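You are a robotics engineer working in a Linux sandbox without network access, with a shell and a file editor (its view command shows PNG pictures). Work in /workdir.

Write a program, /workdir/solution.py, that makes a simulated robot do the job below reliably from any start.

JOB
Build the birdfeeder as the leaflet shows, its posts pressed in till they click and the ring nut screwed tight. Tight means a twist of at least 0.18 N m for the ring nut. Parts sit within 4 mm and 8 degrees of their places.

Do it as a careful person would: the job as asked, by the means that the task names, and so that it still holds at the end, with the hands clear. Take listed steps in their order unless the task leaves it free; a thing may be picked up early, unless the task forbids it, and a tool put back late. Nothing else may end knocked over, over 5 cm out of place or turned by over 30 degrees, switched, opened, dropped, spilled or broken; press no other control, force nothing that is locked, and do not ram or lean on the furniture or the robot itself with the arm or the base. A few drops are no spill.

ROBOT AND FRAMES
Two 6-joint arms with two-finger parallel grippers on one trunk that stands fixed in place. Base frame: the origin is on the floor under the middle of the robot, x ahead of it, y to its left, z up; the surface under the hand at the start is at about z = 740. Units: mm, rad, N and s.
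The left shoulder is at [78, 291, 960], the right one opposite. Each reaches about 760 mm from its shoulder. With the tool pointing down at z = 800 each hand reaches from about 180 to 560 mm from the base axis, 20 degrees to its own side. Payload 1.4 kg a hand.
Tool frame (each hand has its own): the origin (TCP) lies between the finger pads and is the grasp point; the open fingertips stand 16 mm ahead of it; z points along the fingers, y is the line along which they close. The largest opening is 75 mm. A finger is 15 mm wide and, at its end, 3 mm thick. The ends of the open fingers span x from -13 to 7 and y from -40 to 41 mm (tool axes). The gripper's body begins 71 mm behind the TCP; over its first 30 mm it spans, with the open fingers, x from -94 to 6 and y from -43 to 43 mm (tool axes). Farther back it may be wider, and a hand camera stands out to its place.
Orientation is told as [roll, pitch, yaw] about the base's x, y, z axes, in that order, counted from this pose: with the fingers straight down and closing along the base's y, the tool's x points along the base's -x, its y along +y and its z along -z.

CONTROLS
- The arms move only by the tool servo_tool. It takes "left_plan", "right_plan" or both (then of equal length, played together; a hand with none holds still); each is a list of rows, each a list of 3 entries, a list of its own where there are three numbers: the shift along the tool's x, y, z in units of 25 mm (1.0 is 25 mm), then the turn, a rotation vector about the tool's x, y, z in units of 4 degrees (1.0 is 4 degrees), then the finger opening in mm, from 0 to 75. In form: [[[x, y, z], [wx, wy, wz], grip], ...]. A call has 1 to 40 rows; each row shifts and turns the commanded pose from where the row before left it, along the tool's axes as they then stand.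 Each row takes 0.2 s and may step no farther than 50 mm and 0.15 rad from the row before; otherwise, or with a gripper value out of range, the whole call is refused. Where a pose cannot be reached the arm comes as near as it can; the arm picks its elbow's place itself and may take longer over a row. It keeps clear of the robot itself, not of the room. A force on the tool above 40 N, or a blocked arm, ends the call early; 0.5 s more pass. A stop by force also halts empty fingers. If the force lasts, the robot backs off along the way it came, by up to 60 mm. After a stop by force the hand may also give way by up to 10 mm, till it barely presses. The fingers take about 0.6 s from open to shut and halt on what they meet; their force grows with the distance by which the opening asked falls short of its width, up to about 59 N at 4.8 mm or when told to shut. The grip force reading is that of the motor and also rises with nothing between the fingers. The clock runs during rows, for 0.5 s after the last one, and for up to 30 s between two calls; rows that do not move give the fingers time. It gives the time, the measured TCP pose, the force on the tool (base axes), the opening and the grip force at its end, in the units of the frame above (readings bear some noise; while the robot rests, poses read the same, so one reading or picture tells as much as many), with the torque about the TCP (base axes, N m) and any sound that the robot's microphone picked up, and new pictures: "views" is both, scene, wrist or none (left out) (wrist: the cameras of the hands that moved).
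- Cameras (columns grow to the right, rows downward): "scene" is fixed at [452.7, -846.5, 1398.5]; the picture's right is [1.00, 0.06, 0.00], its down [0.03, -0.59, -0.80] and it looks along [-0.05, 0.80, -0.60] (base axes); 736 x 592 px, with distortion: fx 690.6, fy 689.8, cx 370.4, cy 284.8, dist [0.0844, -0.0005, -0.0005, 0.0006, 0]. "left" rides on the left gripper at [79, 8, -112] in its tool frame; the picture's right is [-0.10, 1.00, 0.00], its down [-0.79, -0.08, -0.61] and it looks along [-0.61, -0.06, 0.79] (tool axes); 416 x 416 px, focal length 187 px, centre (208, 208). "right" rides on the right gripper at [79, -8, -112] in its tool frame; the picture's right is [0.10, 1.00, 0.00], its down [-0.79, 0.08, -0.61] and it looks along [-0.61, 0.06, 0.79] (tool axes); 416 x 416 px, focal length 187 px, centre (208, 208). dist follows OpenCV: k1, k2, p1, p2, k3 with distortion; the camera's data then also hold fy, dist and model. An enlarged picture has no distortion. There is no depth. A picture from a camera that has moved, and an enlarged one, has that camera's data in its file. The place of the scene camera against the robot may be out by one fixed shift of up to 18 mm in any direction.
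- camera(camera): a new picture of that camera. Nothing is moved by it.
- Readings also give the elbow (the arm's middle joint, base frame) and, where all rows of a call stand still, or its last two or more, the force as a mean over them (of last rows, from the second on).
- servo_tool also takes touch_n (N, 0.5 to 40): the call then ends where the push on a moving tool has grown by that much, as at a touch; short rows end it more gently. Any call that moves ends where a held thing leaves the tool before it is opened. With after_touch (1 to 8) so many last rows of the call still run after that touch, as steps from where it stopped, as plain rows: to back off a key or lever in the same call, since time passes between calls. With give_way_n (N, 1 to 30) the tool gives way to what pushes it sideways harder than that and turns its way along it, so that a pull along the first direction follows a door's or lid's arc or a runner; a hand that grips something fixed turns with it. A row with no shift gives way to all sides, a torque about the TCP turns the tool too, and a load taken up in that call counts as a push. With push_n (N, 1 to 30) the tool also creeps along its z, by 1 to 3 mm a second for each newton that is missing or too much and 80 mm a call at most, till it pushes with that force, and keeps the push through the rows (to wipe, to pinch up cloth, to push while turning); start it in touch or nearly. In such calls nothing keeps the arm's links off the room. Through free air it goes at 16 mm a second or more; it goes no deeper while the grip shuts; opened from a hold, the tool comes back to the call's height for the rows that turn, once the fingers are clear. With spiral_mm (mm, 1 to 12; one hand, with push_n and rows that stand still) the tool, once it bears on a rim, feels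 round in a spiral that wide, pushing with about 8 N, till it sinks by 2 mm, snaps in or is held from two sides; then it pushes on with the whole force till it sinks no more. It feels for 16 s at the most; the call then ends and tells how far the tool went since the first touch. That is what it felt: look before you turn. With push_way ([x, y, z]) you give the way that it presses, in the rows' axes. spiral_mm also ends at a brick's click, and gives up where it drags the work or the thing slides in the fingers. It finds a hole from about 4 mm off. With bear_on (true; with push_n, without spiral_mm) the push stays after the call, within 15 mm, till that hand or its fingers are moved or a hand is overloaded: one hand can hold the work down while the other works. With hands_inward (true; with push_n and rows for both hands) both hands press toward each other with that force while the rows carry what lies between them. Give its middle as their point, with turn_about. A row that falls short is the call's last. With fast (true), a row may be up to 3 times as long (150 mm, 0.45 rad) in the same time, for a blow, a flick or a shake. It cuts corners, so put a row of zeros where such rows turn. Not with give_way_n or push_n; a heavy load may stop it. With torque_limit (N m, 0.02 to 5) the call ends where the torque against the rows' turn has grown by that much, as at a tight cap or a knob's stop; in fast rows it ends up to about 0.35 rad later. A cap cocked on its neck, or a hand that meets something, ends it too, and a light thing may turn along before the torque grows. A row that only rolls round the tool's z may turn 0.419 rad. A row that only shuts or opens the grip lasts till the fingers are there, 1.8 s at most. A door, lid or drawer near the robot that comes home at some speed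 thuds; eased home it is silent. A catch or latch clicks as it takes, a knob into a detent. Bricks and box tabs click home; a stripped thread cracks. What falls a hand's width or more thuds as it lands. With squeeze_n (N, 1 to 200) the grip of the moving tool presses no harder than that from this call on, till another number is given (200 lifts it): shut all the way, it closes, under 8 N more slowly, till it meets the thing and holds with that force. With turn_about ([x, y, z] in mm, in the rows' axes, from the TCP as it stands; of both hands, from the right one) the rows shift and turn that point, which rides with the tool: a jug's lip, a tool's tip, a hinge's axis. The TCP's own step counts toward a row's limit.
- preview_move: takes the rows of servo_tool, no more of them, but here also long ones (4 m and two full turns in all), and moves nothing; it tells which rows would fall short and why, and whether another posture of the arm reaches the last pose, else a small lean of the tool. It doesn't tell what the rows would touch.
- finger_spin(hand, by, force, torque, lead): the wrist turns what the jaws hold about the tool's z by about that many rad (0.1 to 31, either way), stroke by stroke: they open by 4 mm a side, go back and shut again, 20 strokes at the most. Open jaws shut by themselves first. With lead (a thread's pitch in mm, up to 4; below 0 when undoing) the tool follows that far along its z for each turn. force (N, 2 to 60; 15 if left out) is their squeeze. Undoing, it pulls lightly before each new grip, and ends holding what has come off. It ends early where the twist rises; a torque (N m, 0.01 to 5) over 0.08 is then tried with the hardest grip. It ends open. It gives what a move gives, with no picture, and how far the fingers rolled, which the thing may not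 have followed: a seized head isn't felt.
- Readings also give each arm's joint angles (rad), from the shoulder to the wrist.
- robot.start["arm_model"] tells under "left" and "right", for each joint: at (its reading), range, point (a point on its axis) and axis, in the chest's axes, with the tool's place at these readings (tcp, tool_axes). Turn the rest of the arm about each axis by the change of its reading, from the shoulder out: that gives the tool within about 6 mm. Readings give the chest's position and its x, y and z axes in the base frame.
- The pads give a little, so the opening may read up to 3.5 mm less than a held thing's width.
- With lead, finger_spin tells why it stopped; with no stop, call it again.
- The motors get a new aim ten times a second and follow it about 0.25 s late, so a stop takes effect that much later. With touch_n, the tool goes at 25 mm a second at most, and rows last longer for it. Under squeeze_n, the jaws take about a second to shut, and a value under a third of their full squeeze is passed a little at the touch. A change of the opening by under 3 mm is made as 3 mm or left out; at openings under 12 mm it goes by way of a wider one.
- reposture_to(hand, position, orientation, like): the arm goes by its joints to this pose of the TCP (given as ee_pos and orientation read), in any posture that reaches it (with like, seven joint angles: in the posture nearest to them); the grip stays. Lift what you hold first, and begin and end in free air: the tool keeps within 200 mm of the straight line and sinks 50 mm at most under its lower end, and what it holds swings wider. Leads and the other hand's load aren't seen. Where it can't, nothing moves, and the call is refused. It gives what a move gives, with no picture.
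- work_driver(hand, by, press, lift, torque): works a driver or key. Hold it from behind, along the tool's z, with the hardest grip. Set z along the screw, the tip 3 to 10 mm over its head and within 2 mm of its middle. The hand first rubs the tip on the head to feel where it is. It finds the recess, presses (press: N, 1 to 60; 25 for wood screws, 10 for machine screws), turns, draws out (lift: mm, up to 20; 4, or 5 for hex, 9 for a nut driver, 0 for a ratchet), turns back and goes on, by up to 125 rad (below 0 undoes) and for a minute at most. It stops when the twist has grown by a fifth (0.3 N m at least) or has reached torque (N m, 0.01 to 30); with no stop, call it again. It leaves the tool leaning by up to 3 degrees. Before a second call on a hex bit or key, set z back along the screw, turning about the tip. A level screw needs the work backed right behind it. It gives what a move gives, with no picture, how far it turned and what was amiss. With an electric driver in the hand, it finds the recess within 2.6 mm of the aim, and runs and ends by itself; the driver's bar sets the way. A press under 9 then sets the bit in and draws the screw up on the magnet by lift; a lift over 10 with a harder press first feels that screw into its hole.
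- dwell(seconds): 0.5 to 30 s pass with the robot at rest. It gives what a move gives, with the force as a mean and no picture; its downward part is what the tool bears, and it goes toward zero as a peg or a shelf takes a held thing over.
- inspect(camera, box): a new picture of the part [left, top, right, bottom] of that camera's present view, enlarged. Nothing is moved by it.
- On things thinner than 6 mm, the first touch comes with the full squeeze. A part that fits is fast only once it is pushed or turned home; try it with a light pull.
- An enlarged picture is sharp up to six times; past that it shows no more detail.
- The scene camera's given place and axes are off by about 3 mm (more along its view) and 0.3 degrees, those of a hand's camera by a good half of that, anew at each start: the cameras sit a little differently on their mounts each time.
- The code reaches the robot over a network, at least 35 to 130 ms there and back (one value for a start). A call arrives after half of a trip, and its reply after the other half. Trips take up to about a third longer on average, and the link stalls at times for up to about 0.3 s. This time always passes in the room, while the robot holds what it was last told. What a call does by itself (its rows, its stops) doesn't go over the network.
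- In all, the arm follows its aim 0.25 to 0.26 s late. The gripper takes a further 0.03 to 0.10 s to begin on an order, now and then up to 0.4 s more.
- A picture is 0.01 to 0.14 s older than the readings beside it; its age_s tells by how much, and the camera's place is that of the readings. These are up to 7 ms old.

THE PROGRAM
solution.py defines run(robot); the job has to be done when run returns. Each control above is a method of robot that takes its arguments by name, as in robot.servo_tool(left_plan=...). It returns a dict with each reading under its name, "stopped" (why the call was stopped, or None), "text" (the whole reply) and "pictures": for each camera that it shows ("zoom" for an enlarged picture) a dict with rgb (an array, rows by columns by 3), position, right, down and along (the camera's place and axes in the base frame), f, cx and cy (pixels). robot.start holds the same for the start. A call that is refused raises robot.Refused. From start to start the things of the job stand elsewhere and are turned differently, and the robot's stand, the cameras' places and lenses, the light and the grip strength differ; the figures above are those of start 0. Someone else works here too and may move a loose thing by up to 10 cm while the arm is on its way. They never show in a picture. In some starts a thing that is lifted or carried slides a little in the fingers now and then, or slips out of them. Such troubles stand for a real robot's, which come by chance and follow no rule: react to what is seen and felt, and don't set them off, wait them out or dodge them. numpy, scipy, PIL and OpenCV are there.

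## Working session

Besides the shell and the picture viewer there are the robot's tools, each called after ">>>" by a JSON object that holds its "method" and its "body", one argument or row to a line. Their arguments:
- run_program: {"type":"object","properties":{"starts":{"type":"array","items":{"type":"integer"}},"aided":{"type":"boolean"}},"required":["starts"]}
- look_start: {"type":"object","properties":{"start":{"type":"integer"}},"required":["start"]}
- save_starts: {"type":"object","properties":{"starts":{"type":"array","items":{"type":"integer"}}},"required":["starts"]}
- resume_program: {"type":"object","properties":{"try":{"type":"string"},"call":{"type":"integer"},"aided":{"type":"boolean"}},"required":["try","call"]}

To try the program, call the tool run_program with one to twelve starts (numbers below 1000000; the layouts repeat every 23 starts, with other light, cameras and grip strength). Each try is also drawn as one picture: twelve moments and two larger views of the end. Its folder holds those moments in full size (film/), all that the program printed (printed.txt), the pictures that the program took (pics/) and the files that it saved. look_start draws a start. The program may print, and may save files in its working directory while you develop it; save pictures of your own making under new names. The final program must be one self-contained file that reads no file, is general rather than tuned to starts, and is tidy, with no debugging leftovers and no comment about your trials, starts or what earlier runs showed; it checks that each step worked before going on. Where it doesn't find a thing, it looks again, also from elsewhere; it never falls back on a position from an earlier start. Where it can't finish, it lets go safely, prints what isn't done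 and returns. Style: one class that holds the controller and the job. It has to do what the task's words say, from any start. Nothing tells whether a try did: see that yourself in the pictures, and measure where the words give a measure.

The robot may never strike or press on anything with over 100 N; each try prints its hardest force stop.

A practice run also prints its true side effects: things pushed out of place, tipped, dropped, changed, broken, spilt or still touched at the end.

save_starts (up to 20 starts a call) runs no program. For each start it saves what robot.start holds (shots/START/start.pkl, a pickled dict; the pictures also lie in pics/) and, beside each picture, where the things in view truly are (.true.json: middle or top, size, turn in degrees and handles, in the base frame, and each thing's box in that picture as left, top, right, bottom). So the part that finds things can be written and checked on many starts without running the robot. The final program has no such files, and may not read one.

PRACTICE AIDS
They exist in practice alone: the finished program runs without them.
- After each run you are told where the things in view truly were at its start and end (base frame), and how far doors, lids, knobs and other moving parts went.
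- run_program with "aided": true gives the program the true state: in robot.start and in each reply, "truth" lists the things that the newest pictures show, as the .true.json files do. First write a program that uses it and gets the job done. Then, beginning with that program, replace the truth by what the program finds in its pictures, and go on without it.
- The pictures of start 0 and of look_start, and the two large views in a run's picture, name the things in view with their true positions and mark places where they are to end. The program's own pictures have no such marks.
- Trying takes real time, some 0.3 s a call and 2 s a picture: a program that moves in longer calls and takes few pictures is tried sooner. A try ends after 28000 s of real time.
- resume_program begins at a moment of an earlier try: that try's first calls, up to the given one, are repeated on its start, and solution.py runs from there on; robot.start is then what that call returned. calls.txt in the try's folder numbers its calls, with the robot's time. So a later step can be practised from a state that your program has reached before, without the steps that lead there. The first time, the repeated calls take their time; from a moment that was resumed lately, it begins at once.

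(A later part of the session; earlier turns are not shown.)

```bash
cd /workdir; cat src/c_vision.py src/d_plan.py
```

```text
# ---------------------------------------------------------------- pictures

PICTURE = 416
INDEPENDENT_SAMPLES = 20
CLOSE, NEAR, FAR = (2.5, 2, 1.5), (6, 4, 3, 2, 2, 1.5), (12, 8, 6, 4, 3, 2, 2, 1.5)


def gradients(image):
    smooth = cv2.GaussianBlur(image.astype(np.float32), (0, 0), 0.8)
    return dict(dx=cv2.Scharr(smooth, -1, 1, 0) / 32, dy=cv2.Scharr(smooth, -1, 0, 1) / 32)


def view_of(picture, camera, balls):
    """A picture with its gradients, the camera's pose, and the hand's balls that may hide things."""
    return Record(rgb=picture['rgb'], f=picture['f'], centre=np.array([picture['cx'], picture['cy']]) - 0.5,
                  camera=camera, balls=balls[(balls[:, :3] - camera[:3, 3]) @ camera[:3, 2] > balls[:, 3] + 15],
                  **gradients(picture['rgb']))


def shadowless(view):
    """The view with gradients of hue alone."""
    return Record(**{**vars(view), **gradients(60 * np.diff(np.log(view.rgb + 12.0)))})


def pixels(view, points):
    local = carry(inv(view.camera), points)
    return local[..., :2] / np.maximum(local[..., 2:], 1e-3) * view.f + view.centre


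def at_height(view, spots, height):
    rays = np.c_[(np.atleast_2d(spots) - view.centre) / view.f, np.ones(np.size(spots) // 2)] @ view.camera[:3, :3].T
    return view.camera[:3, 3] + rays * (height - view.camera[2, 3]) / np.minimum(rays[:, 2:], -1e-3)


def outline(shape, eye):
    """Points and directions of the shape's edges and contours, as seen from eye."""
    points, along, radius, core = np.split(shape.edges, (3, 6, 7), axis=1)
    out = unit(np.cross(along, points - eye))
    out = radius * out + core * np.sign(out.round(3))
    bars = radius[:, 0] > 0
    x, y, z, r, slope, side = shape.flanks.T
    ratio = (r + slope * (eye[2] - z)) / np.maximum(np.hypot(eye[0] - x, eye[1] - y), 1e-6)
    angle = np.arctan2(eye[1] - y, eye[0] - x) + side * np.arccos(np.clip(ratio, -1, 1))
    rim = np.c_[x + r * cos(angle), y + r * sin(angle), z]
    up = unit(np.c_[slope * cos(angle), slope * sin(angle), np.ones(len(z))]) * (np.abs(ratio) < 1)[:, None]
    return np.vstack([points + out, (points - out)[bars], rim]), np.vstack([along, along[bars], up])


def hidden(shape, eye, points, grow=-0.15):
    """Which points the shape's solids hide from eye."""
    rays = points - eye
    rays[np.abs(rays) < 1e-9] = 1e-9
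    middle, half = shape.blocks[:, None, :3], shape.blocks[:, None, 3:] + grow
    a, b = (middle - half - eye) / rays, (middle + half - eye) / rays
    enter, leave = np.minimum(a, b).max(2), np.maximum(a, b).min(2)
    out = ((enter < leave) & (enter < 1) & (leave > 0)).any(0)
    for x, y, foot, top, r, slope in shape.lathes:
        a, b = (foot - grow - eye[2]) / rays[:, 2], (top + grow - eye[2]) / rays[:, 2]
        enter, leave = np.maximum(np.minimum(a, b), 0), np.minimum(np.maximum(a, b), 1)
        off, r, growth = eye[:2] - (x, y), r + grow + slope * (eye[2] - foot), slope * rays[:, 2]
        a, b = (rays[:, :2] ** 2).sum(1) - growth ** 2, rays[:, :2] @ off - r * growth
        t = np.array([enter, leave, np.clip(-b / np.where(np.abs(a) < 1e-9, 1e-9, a), enter, leave)])
        out |= (enter < leave) & (((a * t + 2 * b) * t).min(0) + off @ off < r * r)
    return out


def in_sight(view, points, obstacles):
    eye = view.camera[:3, 3]
    spots = pixels(view, points)
    seen = (spots > 3).all(1) & (spots < np.array(view.rgb.shape[1::-1]) - 4).all(1)
    seen &= (points - eye) @ view.camera[:3, 2] > 20
    rays, centres = unit(points - eye), view.balls[:, :3] - eye
    reach = np.minimum(rays @ centres.T, norm(points - eye, axis=1)[:, None])
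    seen &= ((centres ** 2).sum(1) - reach * (2 * rays @ centres.T - reach) > (view.balls[:, 3] + 0.7) ** 2).all(1)
    for shape, where in obstacles:
        back = inv(where)
        seen[seen] = ~hidden(shape, carry(back, eye), carry(back, points[seen]), 0.3)
    return seen


def samples(view, shape, where, obstacles=()):
    """The shape's visible edge points: in its own frame, in the picture, and their normals there."""
    eye = carry(inv(where), view.camera[:3, 3])
    points, along = outline(shape, eye)
    seen = ~hidden(shape, eye, points) & (norm(np.cross(along, unit(points - eye)), axis=1) > 0.2)
    seen[seen] = in_sight(view, carry(where, points[seen]), obstacles)
    points, along = points[seen], along[seen]
    spots = pixels(view, carry(where, points))
    along = unit(pixels(view, carry(where, points + 0.1 * along)) - spots)
    return points, spots, along[:, ::-1] * (-1, 1)


def edge_strength(view, spots, normals, taps=(0,)):
    """The colour gradient across edges, at several spots for each normal."""
    maps = [(spots + tap * normals[:, None, ::-1] * (1, -1)).astype(np.float32) for tap in taps]
    dx, dy = (sum(cv2.remap(d, m, None, cv2.INTER_LINEAR) for m in maps) for d in (view.dx, view.dy))
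    nx, ny = normals.T.astype(np.float32)[:, :, None, None]
    return np.maximum(norm(dx * nx + dy * ny, axis=2) - norm(dx * ny - dy * nx, axis=2), 0) / len(taps)


def nearest_edges(view, spots, normals, reach):
    """How far along its normal each spot has an edge, and a weight for it."""
    steps = np.arange(-reach - 1, reach + 1.01, 0.5)
    g = edge_strength(view, spots[:, None] + steps[:, None] * normals[:, None], normals, (-1.5, 0, 1.5))
    middle = g[:, 2:-2]
    peak = (middle >= g[:, 1:-3]) & (middle > g[:, 3:-1]) & (middle >= g[:, :-4]) & (middle >= g[:, 4:])
    score = peak * middle / (middle + 8) * np.exp(-(steps[2:-2] / reach) ** 2)
    k, rows = score.argmax(1) + 2, np.arange(len(spots))
    a, b, c = g[rows, k - 2], g[rows, k], g[rows, k + 2]
    offset = steps[k] + np.clip(0.5 * (a - c) / np.minimum(a - 2 * b + c, -1e-6), -0.5, 0.5)
    return offset, (score.max(1) > 0) * b * b / (b * b + 16)


def best_slide(view, spots, normals, reach):
    """The shift in the picture that lays the spots on edges best, and how well."""
    pick = np.linspace(0, len(spots) - 1, min(len(spots), 150)).astype(int)
    steps = np.linspace(-reach, reach, 2 * int(min(reach / 1.5, 20)) + 1)
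    grid = np.stack(np.meshgrid(steps, steps), -1).reshape(-1, 2)
    g = edge_strength(view, spots[pick, None] + grid, normals[pick])
    score = (g / (g + 6)).mean(0) * np.exp(-0.15 * (grid ** 2).sum(1) / reach ** 2)
    return grid[score.argmax()], score.max()


def fit(views, shape, start, spread, obstacles=(), search=0, anchor=None, reaches=NEAR, where=None):
    """Fits the shape's pose to the edges in the views.

    spread is how far its anchor point is expected to lie from start: mm along and degrees about
    the outer axes. The result's quality is the share of the edge points in view that were found,
    and its doubt is the covariance of a step about its pivot.
    """
    anchor = shape.middle if anchor is None else anchor
    prior = np.diag(np.r_[spread[:3], radians(spread[3:])] ** -2.0)
    where, first = start if where is None else where, carry(start, anchor)
    for reach in reaches:
        found = []
        for view in views:
            points, spots, normals = samples(view, shape, where, obstacles)
            if len(points) > 5:
                spots = spots + (best_slide(view, spots, normals, search)[0] if search else 0)
                offset, weight = nearest_edges(view, spots, normals, reach)
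                found.append((view, points, spots + offset[:, None] * normals, normals, weight))
        if not found:
            return Record(pose=start, quality=0.0, count=0, seen=0, pivot=first, doubt=inv(prior))
        for scale in (0.6 * reach + search, 0.45 * reach, 0.3 * reach, 0.3 * reach):
            pivot = carry(where, anchor)
            information, good = prior.copy(), []
            pull = -prior @ np.r_[pivot - first, turn_of(where @ inv(start))]
            for view, points, targets, normals, weight in found:
                world = carry(where, points)
                local = carry(inv(view.camera), world)
                flat = local[:, :2] / local[:, 2:]
                miss = ((targets - flat * view.f - view.centre) * normals).sum(1)
                slope = np.c_[normals, -(normals * flat).sum(1)] * view.f / local[:, 2:] @ view.camera[:3, :3].T
                slope = np.c_[slope, np.cross(world - pivot, slope)]
                trust = weight / (1 + (miss / scale) ** 2) ** 2
                trust *= min(1, INDEPENDENT_SAMPLES / (trust.sum() + 1e-9))
                information += slope.T @ (slope * trust[:, None])
                pull += slope.T @ (trust * miss)
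                good += list((np.abs(miss) < 1.2) & (weight > 0.2))
            where = nudged(where, np.linalg.solve(information, pull), pivot)
        search = 0
    return Record(pose=where, quality=np.mean(good), count=sum(good), seen=len(good), pivot=pivot,
                  doubt=inv(information))


def worth(found):
    return found.count * found.quality


def doubt_at(found, point, frame=np.eye(4)):
    """A fit's covariance for a step about a point; frame is that in which the fit was made."""
    turn = frame[:3, :3]
    change = np.block([[turn, np.cross(point - carry(frame, found.pivot), np.eye(3)) @ turn], [np.zeros((3, 3)), turn]])
    return change @ found.doubt @ change.T


def depth_doubt(view, point, spread):
    ray = np.r_[unit(point - view.camera[:3, 3]) * spread, 0, 0, 0]
    return np.outer(ray, ray)


def locate(views, shape, start, spread, obstacles, anchor, slide, enough=0.8, plane=(0, 1)):
    """Fits from beginnings up to slide mm off along two outer axes, till a fit is good enough."""
    scale = views[0].f / norm(views[0].camera[:3, 3] - carry(start, anchor))
    best = fit(views, shape, start, spread, obstacles, slide * scale, anchor, FAR)
    count = int(np.clip((slide * scale / 9) ** 2, 4, 36))
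    for k in range(count):
        if best.quality > enough:
            break
        step = np.r_[0, 0, 0, radians(spread[3:]) * sin(k * np.array([1.7, 2.9, 4.1]))]
        step[list(plane)] = np.array([cos(2.4 * k), sin(2.4 * k)]) * slide * np.sqrt(k / count)
        found = fit(views, shape, start, spread, obstacles, np.clip(slide * scale / count ** 0.5, 6, 24), anchor, FAR,
                    nudged(start, step, carry(start, anchor)))
        best = max(best, found, key=worth)
    return best


CALIBRATION_SPREAD = np.r_[[12] * 3, [0.7] * 2, 0.8, 1, 1, [2.5] * 3, 0.1, 0.15, 0.5, [0.4] * 3, radians([0.2] * 3)]


def level(where):
    return shift(*where[:2, 3], TABLE) @ about(2, yaw_of(where))


def calibration(side, mount, sightings, datum=None):
    """The arm model and camera mount that explain the sightings, and each sighting's miss in mm.

    A sighting holds the joint readings, the pose of a landmark on the table as the camera saw it
    there, the landmark's number, and how many mm it may be out. datum is the first landmark's pose, if known.
    """
    reads, seen, marks, spreads = (np.array(column) for column in zip(*sightings))
    marks = np.unique(marks, return_inverse=True)[1]
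    as_read = links(arm_model(side), reads)[3]
    first = (as_read @ mount @ seen)[np.unique(marks, return_index=True)[1]]

    def unpacked(values):
        return arm_model(side, values), nudged(mount, values[14:20], np.zeros(3))

    def misses(values):
        model, camera = unpacked(values)
        x, y, yaw = values[20:].reshape(-1, 3)[marks].T
        tools, where = links(model, reads)[3], shift(x, y, TABLE) @ about(2, yaw)
        error = where @ inv(tools @ camera @ seen)
        middle = (tools[..., 3] + where[..., 3])[..., None] / 2
        return np.c_[(error @ middle - middle)[:, :3, 0], turn_of(error) * 200], (tools - as_read)[:, :3, 3].mean(0)

    def costs(values):
        miss, drift = misses(values)
        tie = [] if datum is None else gap(datum, shift(*values[20:22]) @ about(2, values[22]))[[0, 1, 5]] * (2, 2, 400)
        return np.r_[(miss / spreads[:, None]).ravel(), drift / 4, tie, values[:20] / CALIBRATION_SPREAD]

    start = np.r_[np.zeros(20), np.ravel([(*where[:2, 3], yaw_of(where)) for where in first])]
    values = least_squares(costs, start, method='lm').x
    return *unpacked(values), np.abs(misses(values)[0]).max(1)


def tints(view):
    """Per pixel: the logarithms of red over green, green over blue, and green; and whether the table may show."""
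    size = len(view.rgb)
    x, y, _ = at_height(view, np.indices((size, size))[::-1].reshape(2, -1).T, TABLE).T.reshape(3, size, size)
    free = np.ones((size, size), np.uint8)
    depth = (view.balls[:, :3] - view.camera[:3, 3]) @ view.camera[:3, 2]
    for spot, radius, far in zip(pixels(view, view.balls[:, :3]), view.balls[:, 3], depth):
        cv2.circle(free, tuple(int(c) for c in spot), int(1.15 * (radius + 3) * view.f / far), 0, -1)
    red, green, blue = np.moveaxis(np.log(cv2.GaussianBlur(view.rgb.astype(np.float32), (0, 0), 0.7) + 6), 2, 0)
    return np.dstack([red - green, green - blue, green]), (free > 0) & (x > 100) & (x < 950) & (np.abs(y) < 750)


def table_tint(view):
    tint, free = tints(view)
    table = tint[free & (tint[..., 2] > np.median(tint[free, 2]) - 0.3) & (view.rgb.max(2) < 246)]
    return np.median(table[table[:, 1] <= np.percentile(table[:, 1], 70), :2], axis=0)


def colours(view, table):
    """Masks of the parts' colours, judged against the table's tint, and of where the table may show."""
    tint, free = tints(view)
    a, b, green = np.moveaxis(tint - (*table, 0), 2, 0)
    a = a + 0.13 * (view.rgb[..., 0] > 245)
    width = int(60 * view.f / max(view.camera[2, 3] - TABLE, 100)) | 1
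    shade = green - cv2.morphologyEx(green, cv2.MORPH_CLOSE, np.ones((width, width), np.uint8))
    verdant, wood = a < -0.15, (a > 0.18) & (a < 0.55) & (b > 0.05) & (b < 0.55)
    amber = (a > 0.2) & (a < 0.7) & (b > 0.3)
    masks = dict(base=wood | verdant | amber, frame=wood, post=wood, pane=amber, rack=wood | amber, roof=verdant,
                 perch=verdant, cup=binary_fill_holes(a > 0.48),
                 cone=(b > 0.45) & (a > -0.05) & (a < 0.33) & (b > 2.5 * a),
                 nut=(a > -0.08) & (a < 0.45) & (b > 1.2 * a) & (b - 0.3 * shade > 0.22) & (b > 0.03),
                 washer=(shade < -0.5) & (np.abs(a) < 0.18) & (b < 0.08))
    return {kind: mask & free for kind, mask in masks.items()}, free


def silhouette(view, solids, where, border):
    """The outline of the solids filled in, with a margin round it, and its corner in the picture."""
    polygons = [pixels(view, carry(where, corners)).clip(-400, 800) for corners in solids]
    every = np.vstack(polygons)
    corner = np.floor(every.min(0)).astype(int) - border
    canvas = np.zeros((np.ceil(every.max(0)).astype(int) + border + 1 - corner)[::-1], np.uint8)
    for polygon in polygons:
        cv2.fillConvexPoly(canvas, cv2.convexHull(np.round((polygon - corner) * 8).astype(np.int32)), 1, 8, 3)
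    return canvas, corner


def likeness(view, mask, free, solids, where, reach):
    """Slides the solids' silhouette over the mask. Returns the best score and the pose there."""
    inside, corner = silhouette(view, solids, where, 6)
< truncated lines 286-291 >
...(mask, 1.3 * inside - around, cv2.TM_CCORR)
             - 0.3 * cv2.matchTemplate(free, inside, cv2.TM_CCORR))
    _, best, _, spot = cv2.minMaxLoc(score)
    middle = carry(where, np.vstack(solids).mean(0))
    return best, shift(*(at_height(view, pixels(view, middle) + spot - reach, middle[2])[0] - middle)) @ where


def guesses(view, mask, free, solids, attitudes):
    """For each patch of the mask, the poses on the table that would explain it, the best first."""
    corners = np.vstack(solids)
    size = np.ptp(corners, axis=0).max()
    count, _, stats, centres = cv2.connectedComponentsWithStats(
        cv2.morphologyEx(mask.astype(np.uint8), cv2.MORPH_CLOSE, np.ones((3, 3), np.uint8)))
    out = []
    for (_, _, width, height, area), centre in zip(stats[1:], centres[1:]):
        scale = view.f / ((at_height(view, centre, TABLE)[0] - view.camera[:3, 3]) @ view.camera[:3, 2])
        if area < 12 or not 0.5 < max(width, height) / (size * scale) < 5:
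            continue
        shrink = min(1.0, 48 / (size * scale))
        small = Record(camera=view.camera, f=view.f * shrink, centre=(view.centre + 0.5) * shrink - 0.5)
        images = [cv2.resize(np.float32(image), None, fx=shrink, fy=shrink, interpolation=cv2.INTER_AREA)
                  for image in (mask, free)]
        options = []
        for family in attitudes:
            tries = []
            for attitude in family:
                middle = carry(attitude, corners.mean(0)) + (0, 0, TABLE)
                where = shift(*(at_height(view, centre, middle[2])[0] - middle)) @ shift(z=TABLE) @ attitude
                for reach in (int(max(width, height) * shrink / 2) + 4, 5, 2):
                    score, where = likeness(small, *images, solids, where, reach)
                tries.append(Record(score=score, pose=where))
            options.append(max(tries, key=lambda option: option.score))
        out.append(sorted(options, key=lambda option: -option.score))
    return sorted(out, key=lambda options: -options[0].score)


# ---------------------------------------------------------------- planning

HOVER, STROKE_OPENING, TWIST = 50, 50.0, 0.36
PAD = np.array(list(product(np.linspace(-6, 7, 14), np.linspace(-6, 16, 23))))
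ROUND = radians(np.arange(0, 360, 15))
TILTS = radians([-35, -25, -12, 0, 12, 24, 35, 45, 55, 65, 78, 90])


def pinch(point, headings, width, depth, cost=0.0, lean=0.0, slope=0.0, upward=(-2, 2), rough=False):
    """Ways to close the fingers on a point of a part, along lines with these headings and this slope.
    Fingers that come with a lean roll the part square to themselves. upward bounds the rise of the tool's x
    in the part's frame. A rough pinch is only good for laying the part elsewhere."""
    return [Record(point=np.array(point, float), width=width, depth=depth, cost=cost, lean=lean, upward=upward,
                   rough=rough, across=unit(np.array([cos(a), sin(a), slope]))) for a in headings]


def kind_of(pinches, turns, mouth, clear=0.0, drop=0.0, throat=4.0, play=0.4, berth=0.0):
    """How a part is held, and the turns that leave it alike. Heights above its seat: where it meets
    its guide, where it is clear of the feeder, and from where it may slide home by itself. play is how many
    degrees it may roll between the pads, and berth the least opening with which the fingers rise clear of it."""
    return Record(pinches=sum(pinches, []), turns=about(2, np.array(turns)), mouth=mouth,
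                  clear=max(clear, mouth), drop=drop, inside=mouth - throat, play=play, berth=berth)


QUARTERS, HALVES, ACROSS = ROUND[::6], ROUND[::12], ROUND[6::12]
SEAT = Record(cone=FLOOR, post=FLOOR, pane=FLOOR + 15, cup=FLOOR, perch=FLOOR, frame=FLOOR + POST_SHOULDER,
              roof=FLOOR + POST_SHOULDER + 6, washer=206.5, nut=217.2)
WASHER_TOP = SEAT.washer + 5
ROD_END = shape_of(lathe(0, 0, SEAT.washer, ROD_TOP - 0.8, 2.72, 2.72, 30))
CROWN = joined(shape_of(lathe(0, 0, SEAT.washer, ROD_TOP, 2.72, 2.72, 14), circle(0, 0, ROD_TOP, 2.2, 8)),
               (SHAPES['roof'], shift(z=SEAT.roof)))
CAPPED_CROWN = joined(CROWN, (SHAPES['washer'], shift(z=SEAT.washer)))
KINDS = {
    'cone': kind_of([pinch((0, 0, 34.5), ROUND, 18, 7)], ROUND, ROD_TOP - SEAT.cone, drop=130),
    'post': kind_of([pinch((0, 0, 112), QUARTERS, 18, 13), pinch((0, 0, 131.3), ROUND, 10, 4.6, 3)],
                    QUARTERS, SOCKET_TOP - SEAT.post),
    'pane': kind_of([pinch((x, 0, 96), ACROSS, 3, 12, abs(x) / 20) for x in (-28, -14, 0, 14, 28)]
                    + [pinch((x, 0, z), ACROSS, 3, 12, 3) for x in (-28, 28) for z in (66, 81)], HALVES,
                    FLOOR + POST_TOP - SEAT.pane, drop=70, throat=14.5),
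    'cup': kind_of([pinch((0, 0, 25), ROUND, 39, 9), pinch((0, 0, 25), ROUND, 39, 6, 2)],
                   ROUND, RIM - SEAT.cup, throat=12, play=1.5),
    'perch': kind_of([pinch((x, 0, 36), ACROSS, 12, 8, abs(x) / 20 + 12 * abs(sin(2 * lean)), lean)
                      for x in (-40, -20, 0, 20, 40) for lean in radians([0, 14, -14, 28, -28])]
                     + [pinch((15 * i, 0, 36), [0], 12, 5.2, slope=1e3 * j) for i, j in CORNERS],
                     HALVES, RIM - SEAT.perch),
    'frame': kind_of([pinch((44.5 * cos(a) - x * sin(a), 44.5 * sin(a) + x * cos(a), 6), HALVES + a, 29, 5,
                            abs(x) / 10) for a in QUARTERS for x in (-14, 0, 14)],
                     QUARTERS, POST_TOP - POST_SHOULDER, ROD_TOP - SEAT.frame),
    'roof': kind_of([pinch((0, 0, 56.5), ROUND, 29, 9)], QUARTERS, ROD_TOP - SEAT.roof, throat=12, play=3),
    'washer': kind_of([pinch((0, 0, 2.5), ROUND, 26, 2.5)], ROUND, ROD_TOP - SEAT.washer),
    'nut': kind_of([pinch((0, 0, 7), ROUND, 17.7, 6.5, upward=(0.5, 2)), pinch((0, 0, EYE + 3), ACROSS, 6.2, 9),
                    pinch((0, 0, 2.5), ROUND, 17.7, 5.5, 1, upward=(-2, -0.5), rough=True),
                    pinch((0, 0, 21.5), [0], 43, 6, 6, slope=1e3, rough=True),
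                    pinch((0, 0, 21.5), [0], 43, 6, 6, slope=-1e3, rough=True)]
                   + [pinch((0, 0, EYE), HALVES, 28.8, 6, 6 + 8 * abs(slope), slope=slope, rough=True)
                      for slope in (-0.75, -0.55, -0.3, 0, 0.3, 0.55, 0.75)],
                   ROUND, ROD_TOP - SEAT.nut, throat=3, play=1.5, berth=STROKE_OPENING),
}


def seats(kind):
    """Where the parts of a kind belong, in the base's frame."""
    places = {'post': [about(2, a) @ shift(45, 45) for a in QUARTERS],
              'pane': [about(2, a) @ shift(0, 45) for a in QUARTERS],
              'perch': [about(2, a) @ shift(0, 107) for a in QUARTERS],
              'cup': [shift(79 * k, -79) for k in SIGNS]}.get(kind, [np.eye(4)])
    return [place @ shift(z=getattr(SEAT, kind)) for place in places]


def pad_poses(below, above):
    """Tool poses, one for each tilt, whose pads reach so far below the origin and lie evenly about it."""
    frames = about(1, pi - TILTS)
    ahead, up = (frames[:, k, (0, 2)] @ PAD.T for k in (0, 2))
    lowest = up.min(1)
    touching = up <= lowest[:, None] + below + above
    return shift(-(ahead * touching).sum(1) / touching.sum(1), 0, -lowest - below) @ frames


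def ways_to_take(kind, where, rough=False):
    """Tool poses for taking a part that lies at where, with the fingertips kept above the table,
    and the grips that come of them; both in the part's frame."""
    rows = []
    for way in KINDS[kind].pinches:
        point, across = carry(where, way.point), where[:3, :3] @ way.across
        if abs(across[2]) < (0.2 if way.rough else 0.135) and way.rough <= rough:
            tools = pad_poses(min(way.depth, point[2] - TABLE - 0.8), way.depth)
            square_on = inv(where) @ shift(*point) @ about(2, np.arctan2(-across[0], across[1]))
            rows += [(pick, grip, way.width, way.cost + abs(tilt - 0.15) * 2)
                     for pick, grip, tilt in zip(square_on @ about(0, way.lean) @ tools, square_on @ tools, TILTS)
                     if way.upward[0] < grip[2, 0] < way.upward[1]]
    picks, grips, widths, costs = (np.array([row[k] for row in rows], float) for k in range(4))
    return Record(picks=picks.reshape(-1, 4, 4), grips=grips.reshape(-1, 4, 4), widths=widths, costs=costs)


def clearance(balls, obstacles, enough=30.0):
    """For each set of balls, how near it comes to the table or to a (shape, pose) obstacle."""
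    points, radii = balls[..., :3].reshape(-1, 3), balls[..., 3].ravel()
    room = np.minimum(points[:, 2] - radii - TABLE + np.where(radii < 5, 10, 0), enough)
    for shape, where in obstacles:
        reach = np.abs(where[:3, :3]) @ (shape.high - shape.low) / 2 + enough
        near = np.arange(len(points))
        for axis, middle in zip((1, 0, 2), carry(where, shape.middle)[[1, 0, 2]]):
            near = near[np.abs(points[near, axis] - middle) < reach[axis] + radii[near]]
        if len(near):
            room[near] = np.minimum(room[near], distance(shape, carry(inv(where), points[near])) - radii[near])
    return room.reshape(balls.shape[:-1]).min(-1)


def merit(model, tools, openings, obstacles, enough=7.0):
    """How well the arm can stand at tool poses: up to enough, and -inf where it can't."""
    rows = np.c_[tools.reshape(-1, 16), np.broadcast_to(openings, tools.shape[:-2]).ravel()]
    joints = joints_for(model, tools.reshape(-1, 4, 4))
    spare, out = leeway(joints), np.full(len(rows), -np.inf)
    usable = np.flatnonzero(spare > 0.09)
    _, first, same = np.unique(np.round(rows[usable] @ np.sqrt(np.arange(2, 19)), 5),
                               return_index=True, return_inverse=True)
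    first = usable[first]
    for opening in np.unique(rows[first, 16]):
        chosen = first[rows[first, 16] == opening]
        for part in np.array_split(chosen, len(chosen) // 300 + 1):
            out[part] = clearance(arm_balls(model, joints[part], hand_balls(model.side, opening)), obstacles, enough)
    out[usable] = out[first][same]
    stretch = np.maximum(norm(rows[:, (3, 7)] - model.root[:2, 3], axis=1) - 400, 0)
    strain = 16 * np.maximum(0.3 - spare, 0) + 15 * np.maximum(0.8 - joints[:, 2], 0) + 0.012 * stretch
    return np.where(out > 1, out - strain, -np.inf).reshape(tools.shape[:-2])


def opening_for(width):
    return np.clip(width + 12.0, 25, 75)


def headroom(kind, where, tools):
    """How far tool poses must be raised for the fingertips to be clear above the part."""
    tips = carry(tools, [(7, 0, 16), (-6, 0, 16)])[..., 2].min(-1)
    return carry(where, np.vstack(hulls(SHAPES[kind])))[:, 2].max() + 7 - tips


def pick_merits(model, ways, kind, where, obstacles):
    """How well the arm can take a part that lies at where, and lift it, in each of the ways."""
    tools, openings = where @ ways.picks, opening_for(ways.widths)
    value = merit(model, tools, openings, obstacles + [(SHAPES[kind], where)], 4) + 3
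    for heights in np.linspace(0, np.maximum(headroom(kind, where, tools) + 15, HOVER), 4):
        good = np.isfinite(value)
        value[good] = np.minimum(value[good], merit(model, (shift(z=heights) @ tools)[good], openings[good], obstacles))
    eyes = (shift(z=HOVER) @ tools @ shift(79, 0, -112))[:, :3, 3]
    return value - ways.costs - 6 * hidden(CHEST, carry(where, SHAPES[kind].middle), eyes, 8)


def place_merits(model, grips, widths, goals, obstacles, kind=None):
    """For each grip and goal, the merit of coming down to it, and the height to let go at.
    The goals are the seats of a kind of part, or else places on the table."""
    hover, drop, berth = (KINDS[kind].clear + 20, KINDS[kind].drop, KINDS[kind].berth) if kind else (HOVER, 0, 0)
    tools = goals[None] @ grips[:, None]
    openings = np.broadcast_to(np.maximum(widths[:, None] + 7.0, berth), tools.shape[:2])
    value = np.full(tools.shape[:2], np.inf)
    best, release = -value, np.zeros_like(value)
    for height in np.linspace(hover, 0, int(hover // 14) + 2):
        good = value > -np.inf
        value[good] = np.minimum(value[good], merit(model, shift(z=height) @ tools[good], openings[good], obstacles))
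        if height <= drop:
            better = value - height / 10 > best
            best[better], release[better] = value[better] - height / 10, height
    return best, release


def widest_stroke(model, foot, obstacles):
    """The worth of the best clockwise stroke round the ring of the nut on the rod, and its tool poses from the nut's foot."""
    tools = yaws(360, 5)[::-1, None] @ shift(z=EYE) @ pad_poses(8, 8)
    value = np.minimum(*(merit(model, shift(*foot + (0, 0, z)) @ tools, STROKE_OPENING, obstacles) for z in (0, 8)))
    value = np.minimum.accumulate([np.roll(value, -k, 0) for k in range(31)]) + np.arange(31)[:, None, None]
    length, first, tilt = np.unravel_index(value.argmax(), value.shape)
    return value.max(), np.roll(tools[:, tilt], -first, 0)[:length + 1]


def parking(side):
    return shift(250, 440 * side, 1030) @ pointing(0.4 * side, 0.25)


def route(model, start, goal, tool_balls, obstacles, random):
    """Corner points of a way through the joints' space that keeps clear of things, or None."""
    def room(joints):
        return clearance(arm_balls(model, joints, tool_balls), obstacles, 16)

    ends = np.array([start, goal])
    at_ends = room(ends)

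    def clear(joints):
        away = norm((joints[:, None] - ends) * LEVERS, axis=2)
        return room(joints) >= np.minimum((at_ends - np.maximum(0.35 * at_ends, 1) + 0.12 * away).min(1), 15)

    def passable(a, b):
        return clear(np.linspace(a, b, int(norm((b - a) * LEVERS) / 9) + 2)).all()

    if passable(start, goal):
        return ends
    tools = links(model, ends)[3]
    nodes = [ends] + [joints_for(model, away) for step in (25, 60, 110, 170)
                      for away in (shift(z=step) @ tools, tools @ shift(z=-step))]
    nodes.append(joints_for(model, parking(model.side)))
    for count, spread in ((0, 0), (20, 60), (60, 100), (150, 150)):
        between = start + np.outer(random.uniform(-0.2, 1.2, count).clip(0, 1), goal - start) - (0, 0.25, 0.15, 0, 0, 0)
        nodes.append(between + random.normal(size=(count, 6)) * spread / np.maximum(LEVERS, 300))
        points = np.vstack(nodes)[2:].clip(LOW + 0.09, HIGH - 0.09)
        points = np.vstack([ends, points[clear(points)]])
        cost = norm((points[:, None] - points) * LEVERS, axis=2) + 20
        proven = set()
        for _ in range(250):
            before = dijkstra(cost, indices=1, return_predecessors=True)[1]
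            way = [0]
            while way[-1] > 1 or way == [0]:
                way.append(before[way[-1]])
            if way[-1] < 0:
                break
            for edge in zip(way, way[1:]):
                if edge not in proven and not passable(*points[list(edge)]):
                    cost[edge] = cost[edge[::-1]] = np.inf
                    cost[list(edge)] += 10
                    break
                proven.add(edge)
            else:
                return points[way]
    return None
```

```bash
cd /workdir; cat src/e_class.py
```

```text
# ---------------------------------------------------------------- the job

class GivenUp(Exception):
    pass


class Builder:
    """Moves the arms, keeps track of the parts and builds the feeder. A step that fails raises RuntimeError."""

    def __init__(self, robot):
        self.robot, self.reading = robot, robot.start
        self.random = np.random.default_rng(0)
        self.things, self.glimpses, self.flaws, self.arms = [], [], [], []
        self.task = self.datum = None
        self.clicks = self.failures = 0
        for name, side in (('left', 1), ('right', -1)):
            arm = Record(name=name, side=side, plain=arm_model(side), model=arm_model(side), opening=75.0,
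                         load=None, parked=False, free_height=TABLE, table=None, sightings=[])
            arm.aim = arm.read = read_pose(robot.start, name)
            arm.mount = arm.first_mount = arm.told_mount = inv(arm.read) @ camera_pose(robot.start['pictures'][name])
            self.arms.append(arm)

    # ------------------------------------------------------------ where things are

    def note(self, reply):
        self.reading = reply
        self.clicks += 'snap' in reply.get('heard', '')
        for arm in self.arms:
            arm.read = read_pose(reply, arm.name)

    def joints(self, arm):
        return joints_for(arm.plain, arm.read)

    def tool(self, arm):
        return links(arm.model, self.joints(arm))[3]

    def width(self, arm):
        return self.reading[arm.name + '_width']

    def carried(self, arm, *without):
        """Balls that cover the hand and its load, in the tool's frame."""
        balls = hand_balls(arm.side, max(self.width(arm), arm.opening))
        if arm.load is None or any(arm.load is thing for thing in without):
            return balls
        return np.vstack([balls, placed_balls(inv(arm.load.grip), balls_of(SHAPES[arm.load.kind]))])

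    def balls(self, arm, *without):
        return arm_balls(arm.model, self.joints(arm), self.carried(arm, *without))

    def other(self, arm):
        return self.arms[arm is self.arms[0]]

    def free_arm(self, point):
        """The arm on the point's side, unless it has a load."""
        arm = self.arms[int(point[1] < 0)]
        return self.other(arm) if arm.load else arm

    def all_of(self, kind):
        return [thing for thing in self.things if thing.kind == kind and not thing.lost]

    @property
    def base(self):
        return self.things[0]

    def on_feeder(self, thing):
        return np.abs(carry(inv(self.base.pose) @ thing.pose, SHAPES[thing.kind].middle)[:2]).max() < 115

    def missing(self):
        return [kind for kind, count in COUNTS.items() if len(self.all_of(kind)) < count]

    def add(self, kind, where, holder=None):
        """Notes a thing that was found, which may be one that had been lost."""
        lost = [thing for thing in self.things if thing.kind == kind and thing.lost]
        if lost:
            lost[0].holder = None
            return self.move(lost[0], where)
        thing = Record(kind=kind, pose=where, holder=holder, grip=None, lost=False, takes=0)
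        self.things.insert(0 if kind == 'base' else len(self.things), thing)
        for part, places in RACK_PLACES.items() if kind == 'rack' else ():
            for place in places:
                self.add(part, where @ place, thing)

    def move(self, thing, where):
        """Notes that a thing, with all that it holds, stands at where."""
        for part in self.things:
            if part.holder is thing:
                part.pose = where @ inv(thing.pose) @ part.pose
        thing.pose, thing.lost = where, False

    def standing(self, *without):
        """The things that stand about, as (shape, pose)."""
        return [(SHAPES[thing.kind], thing.pose) for thing in self.things
                if thing.grip is None and not thing.lost and not (thing.holder or thing).lost
                and not any(thing is other for other in without)]

    def screens(self, *without):
        """What may hide things from a camera."""
        return self.standing(*without) + [(CHEST, np.eye(4))]

    def whole(self, thing):
        """A thing's shape together with the parts that stand firmly in it, and all of these things."""
        parts = [part for part in self.things if part.holder is thing]
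        kinds = [part.kind for part in parts]
        if 'roof' in kinds:
            return CAPPED_CROWN if 'washer' in kinds else CROWN, [thing] + [part for part in parts if part.kind != 'nut']
        parts = [part for part in parts if part.kind in ('post', 'frame') or thing.kind == 'rack']
        return joined(SHAPES[thing.kind], *((SHAPES[part.kind], inv(thing.pose) @ part.pose) for part in parts)), [thing] + parts

    def expected(self, kind):
        """The shape that a missing thing of this kind should show."""
        lost = [thing for thing in self.things if thing.kind == kind and thing.lost]
        return self.whole(lost[0])[0] if lost else FULL_RACK if kind == 'rack' else SHAPES[kind]

    def obstacles(self, arm=None, *without):
        """What the arms must keep clear of; for one arm, the other arm too."""
        shapes = [shape for kind, shape in UNSEEN.items() if not self.all_of(kind)]
        lost = [(SHAPES[thing.kind], thing.pose) for thing in self.things if thing.lost or (thing.holder or thing).lost]
        if arm:
            balls = self.balls(self.other(arm), *without)
            shapes.append(shape_of(*(lathe(x, y, z - r, z + r, r, r) for x, y, z, r in balls)))
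        return self.screens(*without) + lost + [(shape, np.eye(4)) for shape in shapes]

    # ------------------------------------------------------------ moving

    def play(self, arm, aims, pace=48.0, **options):
        """Sends the hand through commanded poses, by at most pace mm a row. Returns whether it was stopped short."""
        poses, arm.parked = [arm.aim], False
        for aim in aims:
            start, step = poses[-1], gap(poses[-1], aim)
            count = int(max(norm(step[:3]) / pace, norm(step[3:]) / 0.14)) + 1
            poses += [nudged(start, step * k / count, start[:3, 3]) for k in range(1, count + 1)]
        for first in range(0, len(poses) - 1, 40):
            part = np.array(poses[first:first + 41])
            rows = [[list(step[:3, 3] / 25), list(turn_of(step) / radians(4)), float(arm.opening)]
                    for step in inv(part[:-1]) @ part[1:]]
            self.note(self.robot.servo_tool(**{arm.name + '_plan': rows}, **options))
            arm.aim = part[-1]
            if self.reading['stopped'] or 'out of reach' in self.reading['text']:
                arm.aim = abreast(part[0], part[-1], arm.read) if "row's line" in self.reading['text'] else arm.read
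                return True
        return False

    def glide(self, arm, aim, pace=20.0, **options):
        """Moves the commanded pose straight to aim."""
        return self.play(arm, [aim], pace, **options)

    def aim_for(self, arm, tool):
        return links(arm.plain, joints_for(arm.model, tool))[3]

    def reach(self, arm, tool, pace=20.0, **options):
        """Moves the hand straight to a true pose."""
        return self.glide(arm, self.aim_for(arm, tool), pace, **options)

    def creep(self, arm, step, rows=3):
        """Moves the commanded joints slowly by a step."""
        start = joints_for(arm.plain, arm.aim)
        return self.play(arm, links(arm.plain, np.linspace(start, start + step, rows + 1)[1:])[3])

    def lack(self, arm, tool):
        return joints_for(arm.model, tool) - self.joints(arm)

    def step(self, arm, tool, rise=0.0, gain=1.0):
        """Moves briskly to a true pose, making up for the arm's lag. The joints stick least if the
        hand is on its way down already, or else rises first."""
        if norm((arm.aim - arm.read)[:3, 3]) > 20:
            raise RuntimeError('the %s hand is held back' % arm.name)
        aim = links(arm.plain, joints_for(arm.plain, arm.aim) + gain * self.lack(arm, tool))[3]
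        change = gap(arm.aim, shift(z=rise) @ aim)
        if norm(change[:3]) > 35 or norm(change[3:]) > 0.1:
            self.glide(arm, shift(z=max(rise, 8)) @ aim, 12)
        if self.play(arm, [shift(z=height) @ aim for height in ((rise, rise, rise / 2, 0) if rise else (0,))]):
            raise RuntimeError('the %s hand met something' % arm.name)

    def travel(self, arm, tool):
        """Takes the hand and its load to a true pose, round whatever is in the way. As the robot takes
        only shifts, the note of its commanded pose is then drawn a little toward the reading."""
        corners = route(arm.model, self.joints(arm), joints_for(arm.model, tool), self.carried(arm),
                        self.obstacles(arm), self.random)
        if corners is None:
            raise RuntimeError('there is no free way for the %s hand' % arm.name)
        aims = links(arm.plain, np.vstack([np.linspace(a, b, 200) for a, b in zip(corners, corners[1:])]))[3]
        steps = inv(aims[:-1]) @ aims[1:]
        effort = np.maximum(norm(steps[:, :3, 3], axis=1) / 36, norm(turn_of(steps), axis=1) / 0.125)
        effort = np.r_[0, np.cumsum(effort)]
        to_corner = np.abs(effort[:, None] - np.r_[effort[::200], effort[-1]]).min(1)
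        rows = np.r_[0, np.cumsum(np.diff(effort) / np.minimum(0.25 + 0.75 * to_corner[1:], 1))]
        picks = np.searchsorted(rows, np.linspace(0, rows[-1], int(rows[-1]) + 2)[1:]).clip(0, len(aims) - 1)
        slack, arm.free_height = gap(arm.aim, aims[0]), TABLE
        if norm(slack[:3]) > 8 or norm(slack[3:]) > 0.02:
            self.glide(arm, aims[0])
        if self.play(arm, aims[np.r_[picks, -1]]):
            raise RuntimeError('the %s arm was stopped on its way' % arm.name)
        arm.free_height = tool[2, 3]
        if not arm.load:
            arm.aim = nudged(arm.aim, gap(arm.aim, arm.read) / 4, arm.aim[:3, 3])

    def set_fingers(self, arm, opening, squeeze=200):
        arm.opening = opening
        self.play(arm, [arm.aim], squeeze_n=squeeze)

    def park(self, arm):
        if not arm.parked:
            self.travel(arm, parking(arm.side))
            arm.parked = True

    # ------------------------------------------------------------ looking

    def look(self, arm, points=None):
        """A picture from the hand's camera, enlarged round the points if any are given."""
        if points is None:
            picture = self.robot.camera(camera=arm.name)['pictures'][arm.name]
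        else:
            spots = pixels(self.lens(arm), points).clip(0, PICTURE)
            half = np.clip(np.ptp(spots, axis=0).max() / 2 + 4, PICTURE / 12, PICTURE / 2)
            middle = ((spots.min(0) + spots.max(0)) / 2).clip(half, PICTURE - half)
            box = np.r_[middle - half, middle + half].clip(0, PICTURE)
            picture = self.robot.inspect(camera=arm.name, box=[float(side) for side in box])['pictures']['zoom']
        arm.read = camera_pose(picture) @ inv(arm.told_mount)
        own, other = placed_balls(self.tool(arm), hand_balls(arm.side, self.width(arm))), self.other(arm)
        return view_of(picture, self.tool(arm) @ arm.mount, np.vstack([own, self.balls(other, other.load)]))

    def lens(self, arm):
        whole = self.robot.start['pictures'][arm.name]
        return Record(camera=self.tool(arm) @ arm.mount, f=whole['f'], centre=(whole['cx'], whole['cy']))

    def look_at(self, arm, kind, poses, margin):
        """An enlarged picture of a thing that has one of these poses, give or take the margin."""
        corners = np.vstack(hulls(FULL_RACK if kind == 'rack' else SHAPES[kind]))
        if kind == 'base':
            corners = corners[corners[:, 2] <= RIM]
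        corners = carry(np.array(poses), corners).reshape(-1, 3)
        return self.look(arm, np.vstack([corners + (margin * i, margin * j, 0) for i, j in CORNERS]))

    def gazes(self, arm, point, distances, tilts=range(-10, 40, 15), asides=(0,), alone=False):
        """Free poses from which the hand's camera has the point above the fingertips, the nearest first.
        If alone, the other arm is left out of account."""
        azimuth = np.arctan2(point[1] - 300 * arm.side, point[0] - 60)
        heading, tilt, far, aside = np.array(list(product(radians(range(-80, 81, 20)), radians(tilts),
                                                          distances, asides))).T
        seen = arm.mount[:3, 3] + far[:, None] * unit(np.outer(aside, (0, 1, 0)) + (-0.24, 0, 0.97))
        tools = shift(*point) @ pointing(azimuth + heading, tilt) @ shift(*-seen.T)
        eyes = (tools @ arm.mount)[:, :3, 3]
        good = merit(arm.model, tools, 75, self.obstacles(None if alone else arm) + [(LEAFLET, np.eye(4))], 25) > 20
        good &= tools[:, 2, 3] > TABLE + 100
        for shape, where in self.screens(*self.all_of('base')):
            if shape.high[2] > 100:
                unhidden = good & ~hidden(shape, carry(inv(where), point), carry(inv(where), eyes), 6)
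                good = unhidden if unhidden.any() else good
        tools = tools[good]
        return tools[np.argsort(norm((joints_for(arm.model, tools) - self.joints(arm)) * LEVERS, axis=1))]

    def face(self, arm, point, distances, variety=1):
        """Brings the empty hand to look at a point, from one of so many poses. Returns whether it can."""
        tools = self.gazes(arm, point, distances)[:variety]
        if len(tools):
            arm.opening = 75.0
            self.travel(arm, self.random.choice(tools))
        return len(tools) > 0

    def patches(self, view, table, kind):
        """Guesses at things of this kind in the view, apart from the things that are known."""
        masks, free = colours(view, table)
        known = np.zeros(free.shape, np.uint8)
        for shape, where in self.standing():
            for corners in hulls(shape) if shape is not SHAPES['rack'] or kind in ('nut', 'washer') else ():
                spots = pixels(view, carry(where, corners)).clip(-2000, 2000)
                cv2.fillConvexPoly(known, cv2.convexHull(np.int32(spots)), 1)
        known = cv2.dilate(known, np.ones((int(view.f / 45) | 1,) * 2, np.uint8)) > 0
        solids = hulls(self.expected(kind))[{'rack': slice(1, None), 'perch': slice(3)}.get(kind, slice(None))]
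        return guesses(view, masks[kind] & ~known, free & ~known, solids, attitudes(kind)) if solids else []

    def identify(self, arm, kind, guesses):
        """Looks closely at the guesses for a patch. Returns the fit if such a thing truly is there."""
        view = self.look_at(arm, kind, [guess.pose for guess in guesses], 12)
        patches = self.patches(view, arm.table, kind)
        if not patches:
            return None
        starts = [option.pose for option in patches[0]]
        if kind == 'base':
            starts = starts[0] @ yaws(360, 90)
        shape, views = self.expected(kind), [shadowless(view) if kind == 'nut' else view]
        depth, tilt = {'nut': (3, 10), 'base': (10, 3), 'rack': (10, 3)}.get(kind, (4, 1.5))
        spread = (12, 12, depth, tilt, tilt, 8)
        found = max((fit(views, shape, start, spread, self.screens(), 14, reaches=FAR) for start in starts),
                    key=lambda result: result.count * result.quality ** 2)
        if kind in UNSEEN and found.quality < 0.8 and patches[0][0].score > 0.5:
            found = max((locate(views, shape, start, spread, self.screens(), shape.middle, 45) for start in starts),
                        key=lambda result: result.count * result.quality ** 2)
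        found.score = patches[0][0].score
        middle, eye = carry(found.pose, SHAPES[kind].middle), view.camera[:3, 3]
        score, quality = {'nut': (0.6, 0.45), 'base': (0.3, 0.72), 'rack': (0.3, 0.72)}.get(kind, (0.3, 0.62))
        likely = found.score > score and found.quality > quality
        apart = clearance(np.r_[middle, 0][None, None], self.standing())[0] > 1
        if not (likely and apart and within_reach(middle) and found.count > len(shape.edges) / 4):
            return None
        again = any(kind == other and norm(middle - spot) < 12 and norm(eye - place) > 60
                    for other, spot, place in self.glimpses)
        self.glimpses.append((kind, middle, eye))
        return found if again or kind in UNSEEN or found.score * found.quality > 0.5 else None

    def scan(self, arm, kinds):
        """Adds the things of these kinds that the hand's camera can make out from where it is."""
        view = self.look(arm)
        arm.table = table_tint(view)
        for kind in kinds:
            for options in self.patches(view, arm.table, kind)[:COUNTS[kind] + 1]:
                middle = carry(options[0].pose, SHAPES[kind].middle)
                near = norm((middle - view.camera[:3, 3])[:2]) < 1.7 * (view.camera[2, 3] - TABLE)
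                if kind in self.missing() and options[0].score > 0.25 and within_reach(middle) and near:
                    found = self.identify(arm, kind, options)
                    if found:
                        self.add(kind, found.pose)
        return view

    def search(self, kinds, near=(400, 0)):
        """Looks over the table, beginning near a place, till no thing of these kinds is missing."""
        spots = [np.array([x, y, TABLE]) for x in (240, 400, 560, 700) for y in range(-525, 526, 150)]
        for variety in (1, 30):
            unseen = list(spots)
            while unseen and set(kinds) & set(self.missing()):
                unseen.sort(key=lambda spot: norm(spot[:2] - near))
                spot = unseen.pop(0)
                arm = self.free_arm(spot)
                self.park(self.other(arm))
                if self.face(arm, spot, (270, 320, 380, 450), variety):
                    view = self.scan(arm, [kind for kind in self.missing() if kind in kinds])
                    unseen = [spot for spot in unseen if norm(spot - view.camera[:3, 3]) > 400 or not in_sight(
                        view, spot + [(70 * i, 70 * j, 40) for i, j in CORNERS], self.standing()).all()]
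        return not set(kinds) & set(self.missing())

    # ------------------------------------------------------------ calibrating

    def calibrate_mount(self, arm):
        """Finds the camera's true place on the hand from its view of the fingers."""
        tool = self.tool(arm)
        view = self.look(arm, carry(tool, [(7, -48, 16), (7, 48, 16), (7, 0, -30)]))
        view.camera, view.balls = arm.mount, view.balls[:0]
        found = fit([view], fingers_shape(self.width(arm)), np.eye(4), (3, 3, 3, 0.15, 0.15, 0.15),
                    search=14, anchor=np.zeros(3), reaches=FAR)
        if found.quality > 0.75:
            arm.mount = arm.first_mount = inv(found.pose) @ arm.mount
        return found.quality > 0.75

    def calibrate(self, arm, landmark, count):
        """Finds how the arm truly stands against its readings, from views of a thing on the table."""
        self.park(self.other(arm))
        shape = SHAPES[landmark.kind]
        sightings, tried = [], [self.joints(arm)]
        while len(sightings) < count and len(tried) < 3 * count:
            middle = carry(landmark.pose, (*shape.middle[:2], 20))
            tools = self.gazes(arm, middle, (250, 300, 360), range(-10, 60, 15))
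            if not len(tools):
                break
            joints = joints_for(arm.model, tools)
            novelty = norm((joints[:, None] - tried) * (1, 1, 1, 1, 1, 0.5), axis=2).min(1)
            choice = (novelty - np.linspace(0, 0.3, len(tools))).argmax() if len(tried) > 1 else 0
            self.travel(arm, tools[choice])
            tried.append(joints[choice])
            view = self.look_at(arm, landmark.kind, [landmark.pose], 15 if sightings or arm.sightings else 40)
            found = locate([view], shape, landmark.pose, (20, 20, 20, 4, 4, 4), self.standing(landmark), shape.middle,
                           15 if sightings else 50, 0.7)
            if found.quality < 0.5:
                self.refind(landmark, arm)
            if found.quality < 0.7 or found.count < len(shape.edges) / 3:
                continue
            spread = 0.5 if landmark is self.base else 1.2
            sightings.append((self.joints(arm), inv(view.camera) @ found.pose, len(arm.sightings), spread))
            model, mount, misses = calibration(arm.side, arm.first_mount, arm.sightings + sightings, self.datum)
            if misses[len(arm.sightings):].max() > 4.5 * spread:
                sightings = []
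                self.move(landmark, level(found.pose))
            else:
                arm.model, arm.mount = model, mount
                self.move(landmark, level(self.tool(arm) @ mount @ sightings[-1][1]))
        arm.sightings += sightings
        return len(sightings) == count

    def refind(self, thing, arm):
        """Looks for a thing that isn't where it was."""
        thing.lost = True
        self.scan(arm, [thing.kind])
        if not self.search([thing.kind], thing.pose[:2, 3]):
            raise RuntimeError('the %s cannot be found' % thing.kind)

    def strayed(self, thing):
        """Looks all over the table for a thing that can't be made out in its place. Returns whether it lies there."""
        thing.lost = True
        try:
            self.search([thing.kind], thing.pose[:2, 3])
            return not thing.lost
        finally:
            thing.lost = False

    def find_base(self, arm):
        """Finds the feeder anew from afar, in case it has been moved."""
        shape, parts = self.whole(self.base)
        for variety in (1, 10, 30, 30):
            if self.face(arm, carry(self.base.pose, (0, 0, 60)), (330, 400, 470), variety):
                view = self.look(arm, carry(self.base.pose, padded(np.array([(0, 0, 60)]), 170)))
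                found = locate([view], shape, level(self.base.pose), (40, 40, 4, 1.3, 1.3, 12), self.screens(*parts),
                               shape.middle, 110, 0.72)
                if found.quality > 0.72 and found.count > 80:
                    return self.move(self.base, found.pose)
            self.park(self.other(arm))
        self.strayed(self.base)

    def survey(self):
        """Finds the parts, and calibrates both arms against the base."""
        self.datum = None
        for arm in self.arms:
            arm.model, arm.mount, arm.sightings = arm.plain, arm.first_mount, []
            self.park(arm)
            for heading in (0.8, -0.3, 1.2):
                if self.calibrate_mount(arm):
                    break
                self.travel(arm, shift(250, 440 * arm.side, 1030) @ pointing(heading * arm.side, 0.1))
        if not self.search(['base', 'rack']):
            raise RuntimeError('the base and the rack cannot be found')
        left, right = self.arms
        for arm in (right, left):
            if not self.calibrate(arm, self.base, 7):
                raise RuntimeError('the base cannot be seen well')
            if arm is right:
                self.datum = self.base.pose
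        self.park(left)
        self.find_base(right)
        if norm(gap(self.datum, self.base.pose)[:2]) > 6:
            raise RuntimeError('the base was moved while the arms were being calibrated')
        self.calibrate(right, self.all_of('rack')[0], 3)
        self.search(['frame', 'roof'], (450, 400))
        for thing in (self.all_of('frame') + self.all_of('roof'))[:1]:
            self.calibrate(self.free_arm(thing.pose[:3, 3]), thing, 3)
        self.search(COUNTS, (300, 500))
```

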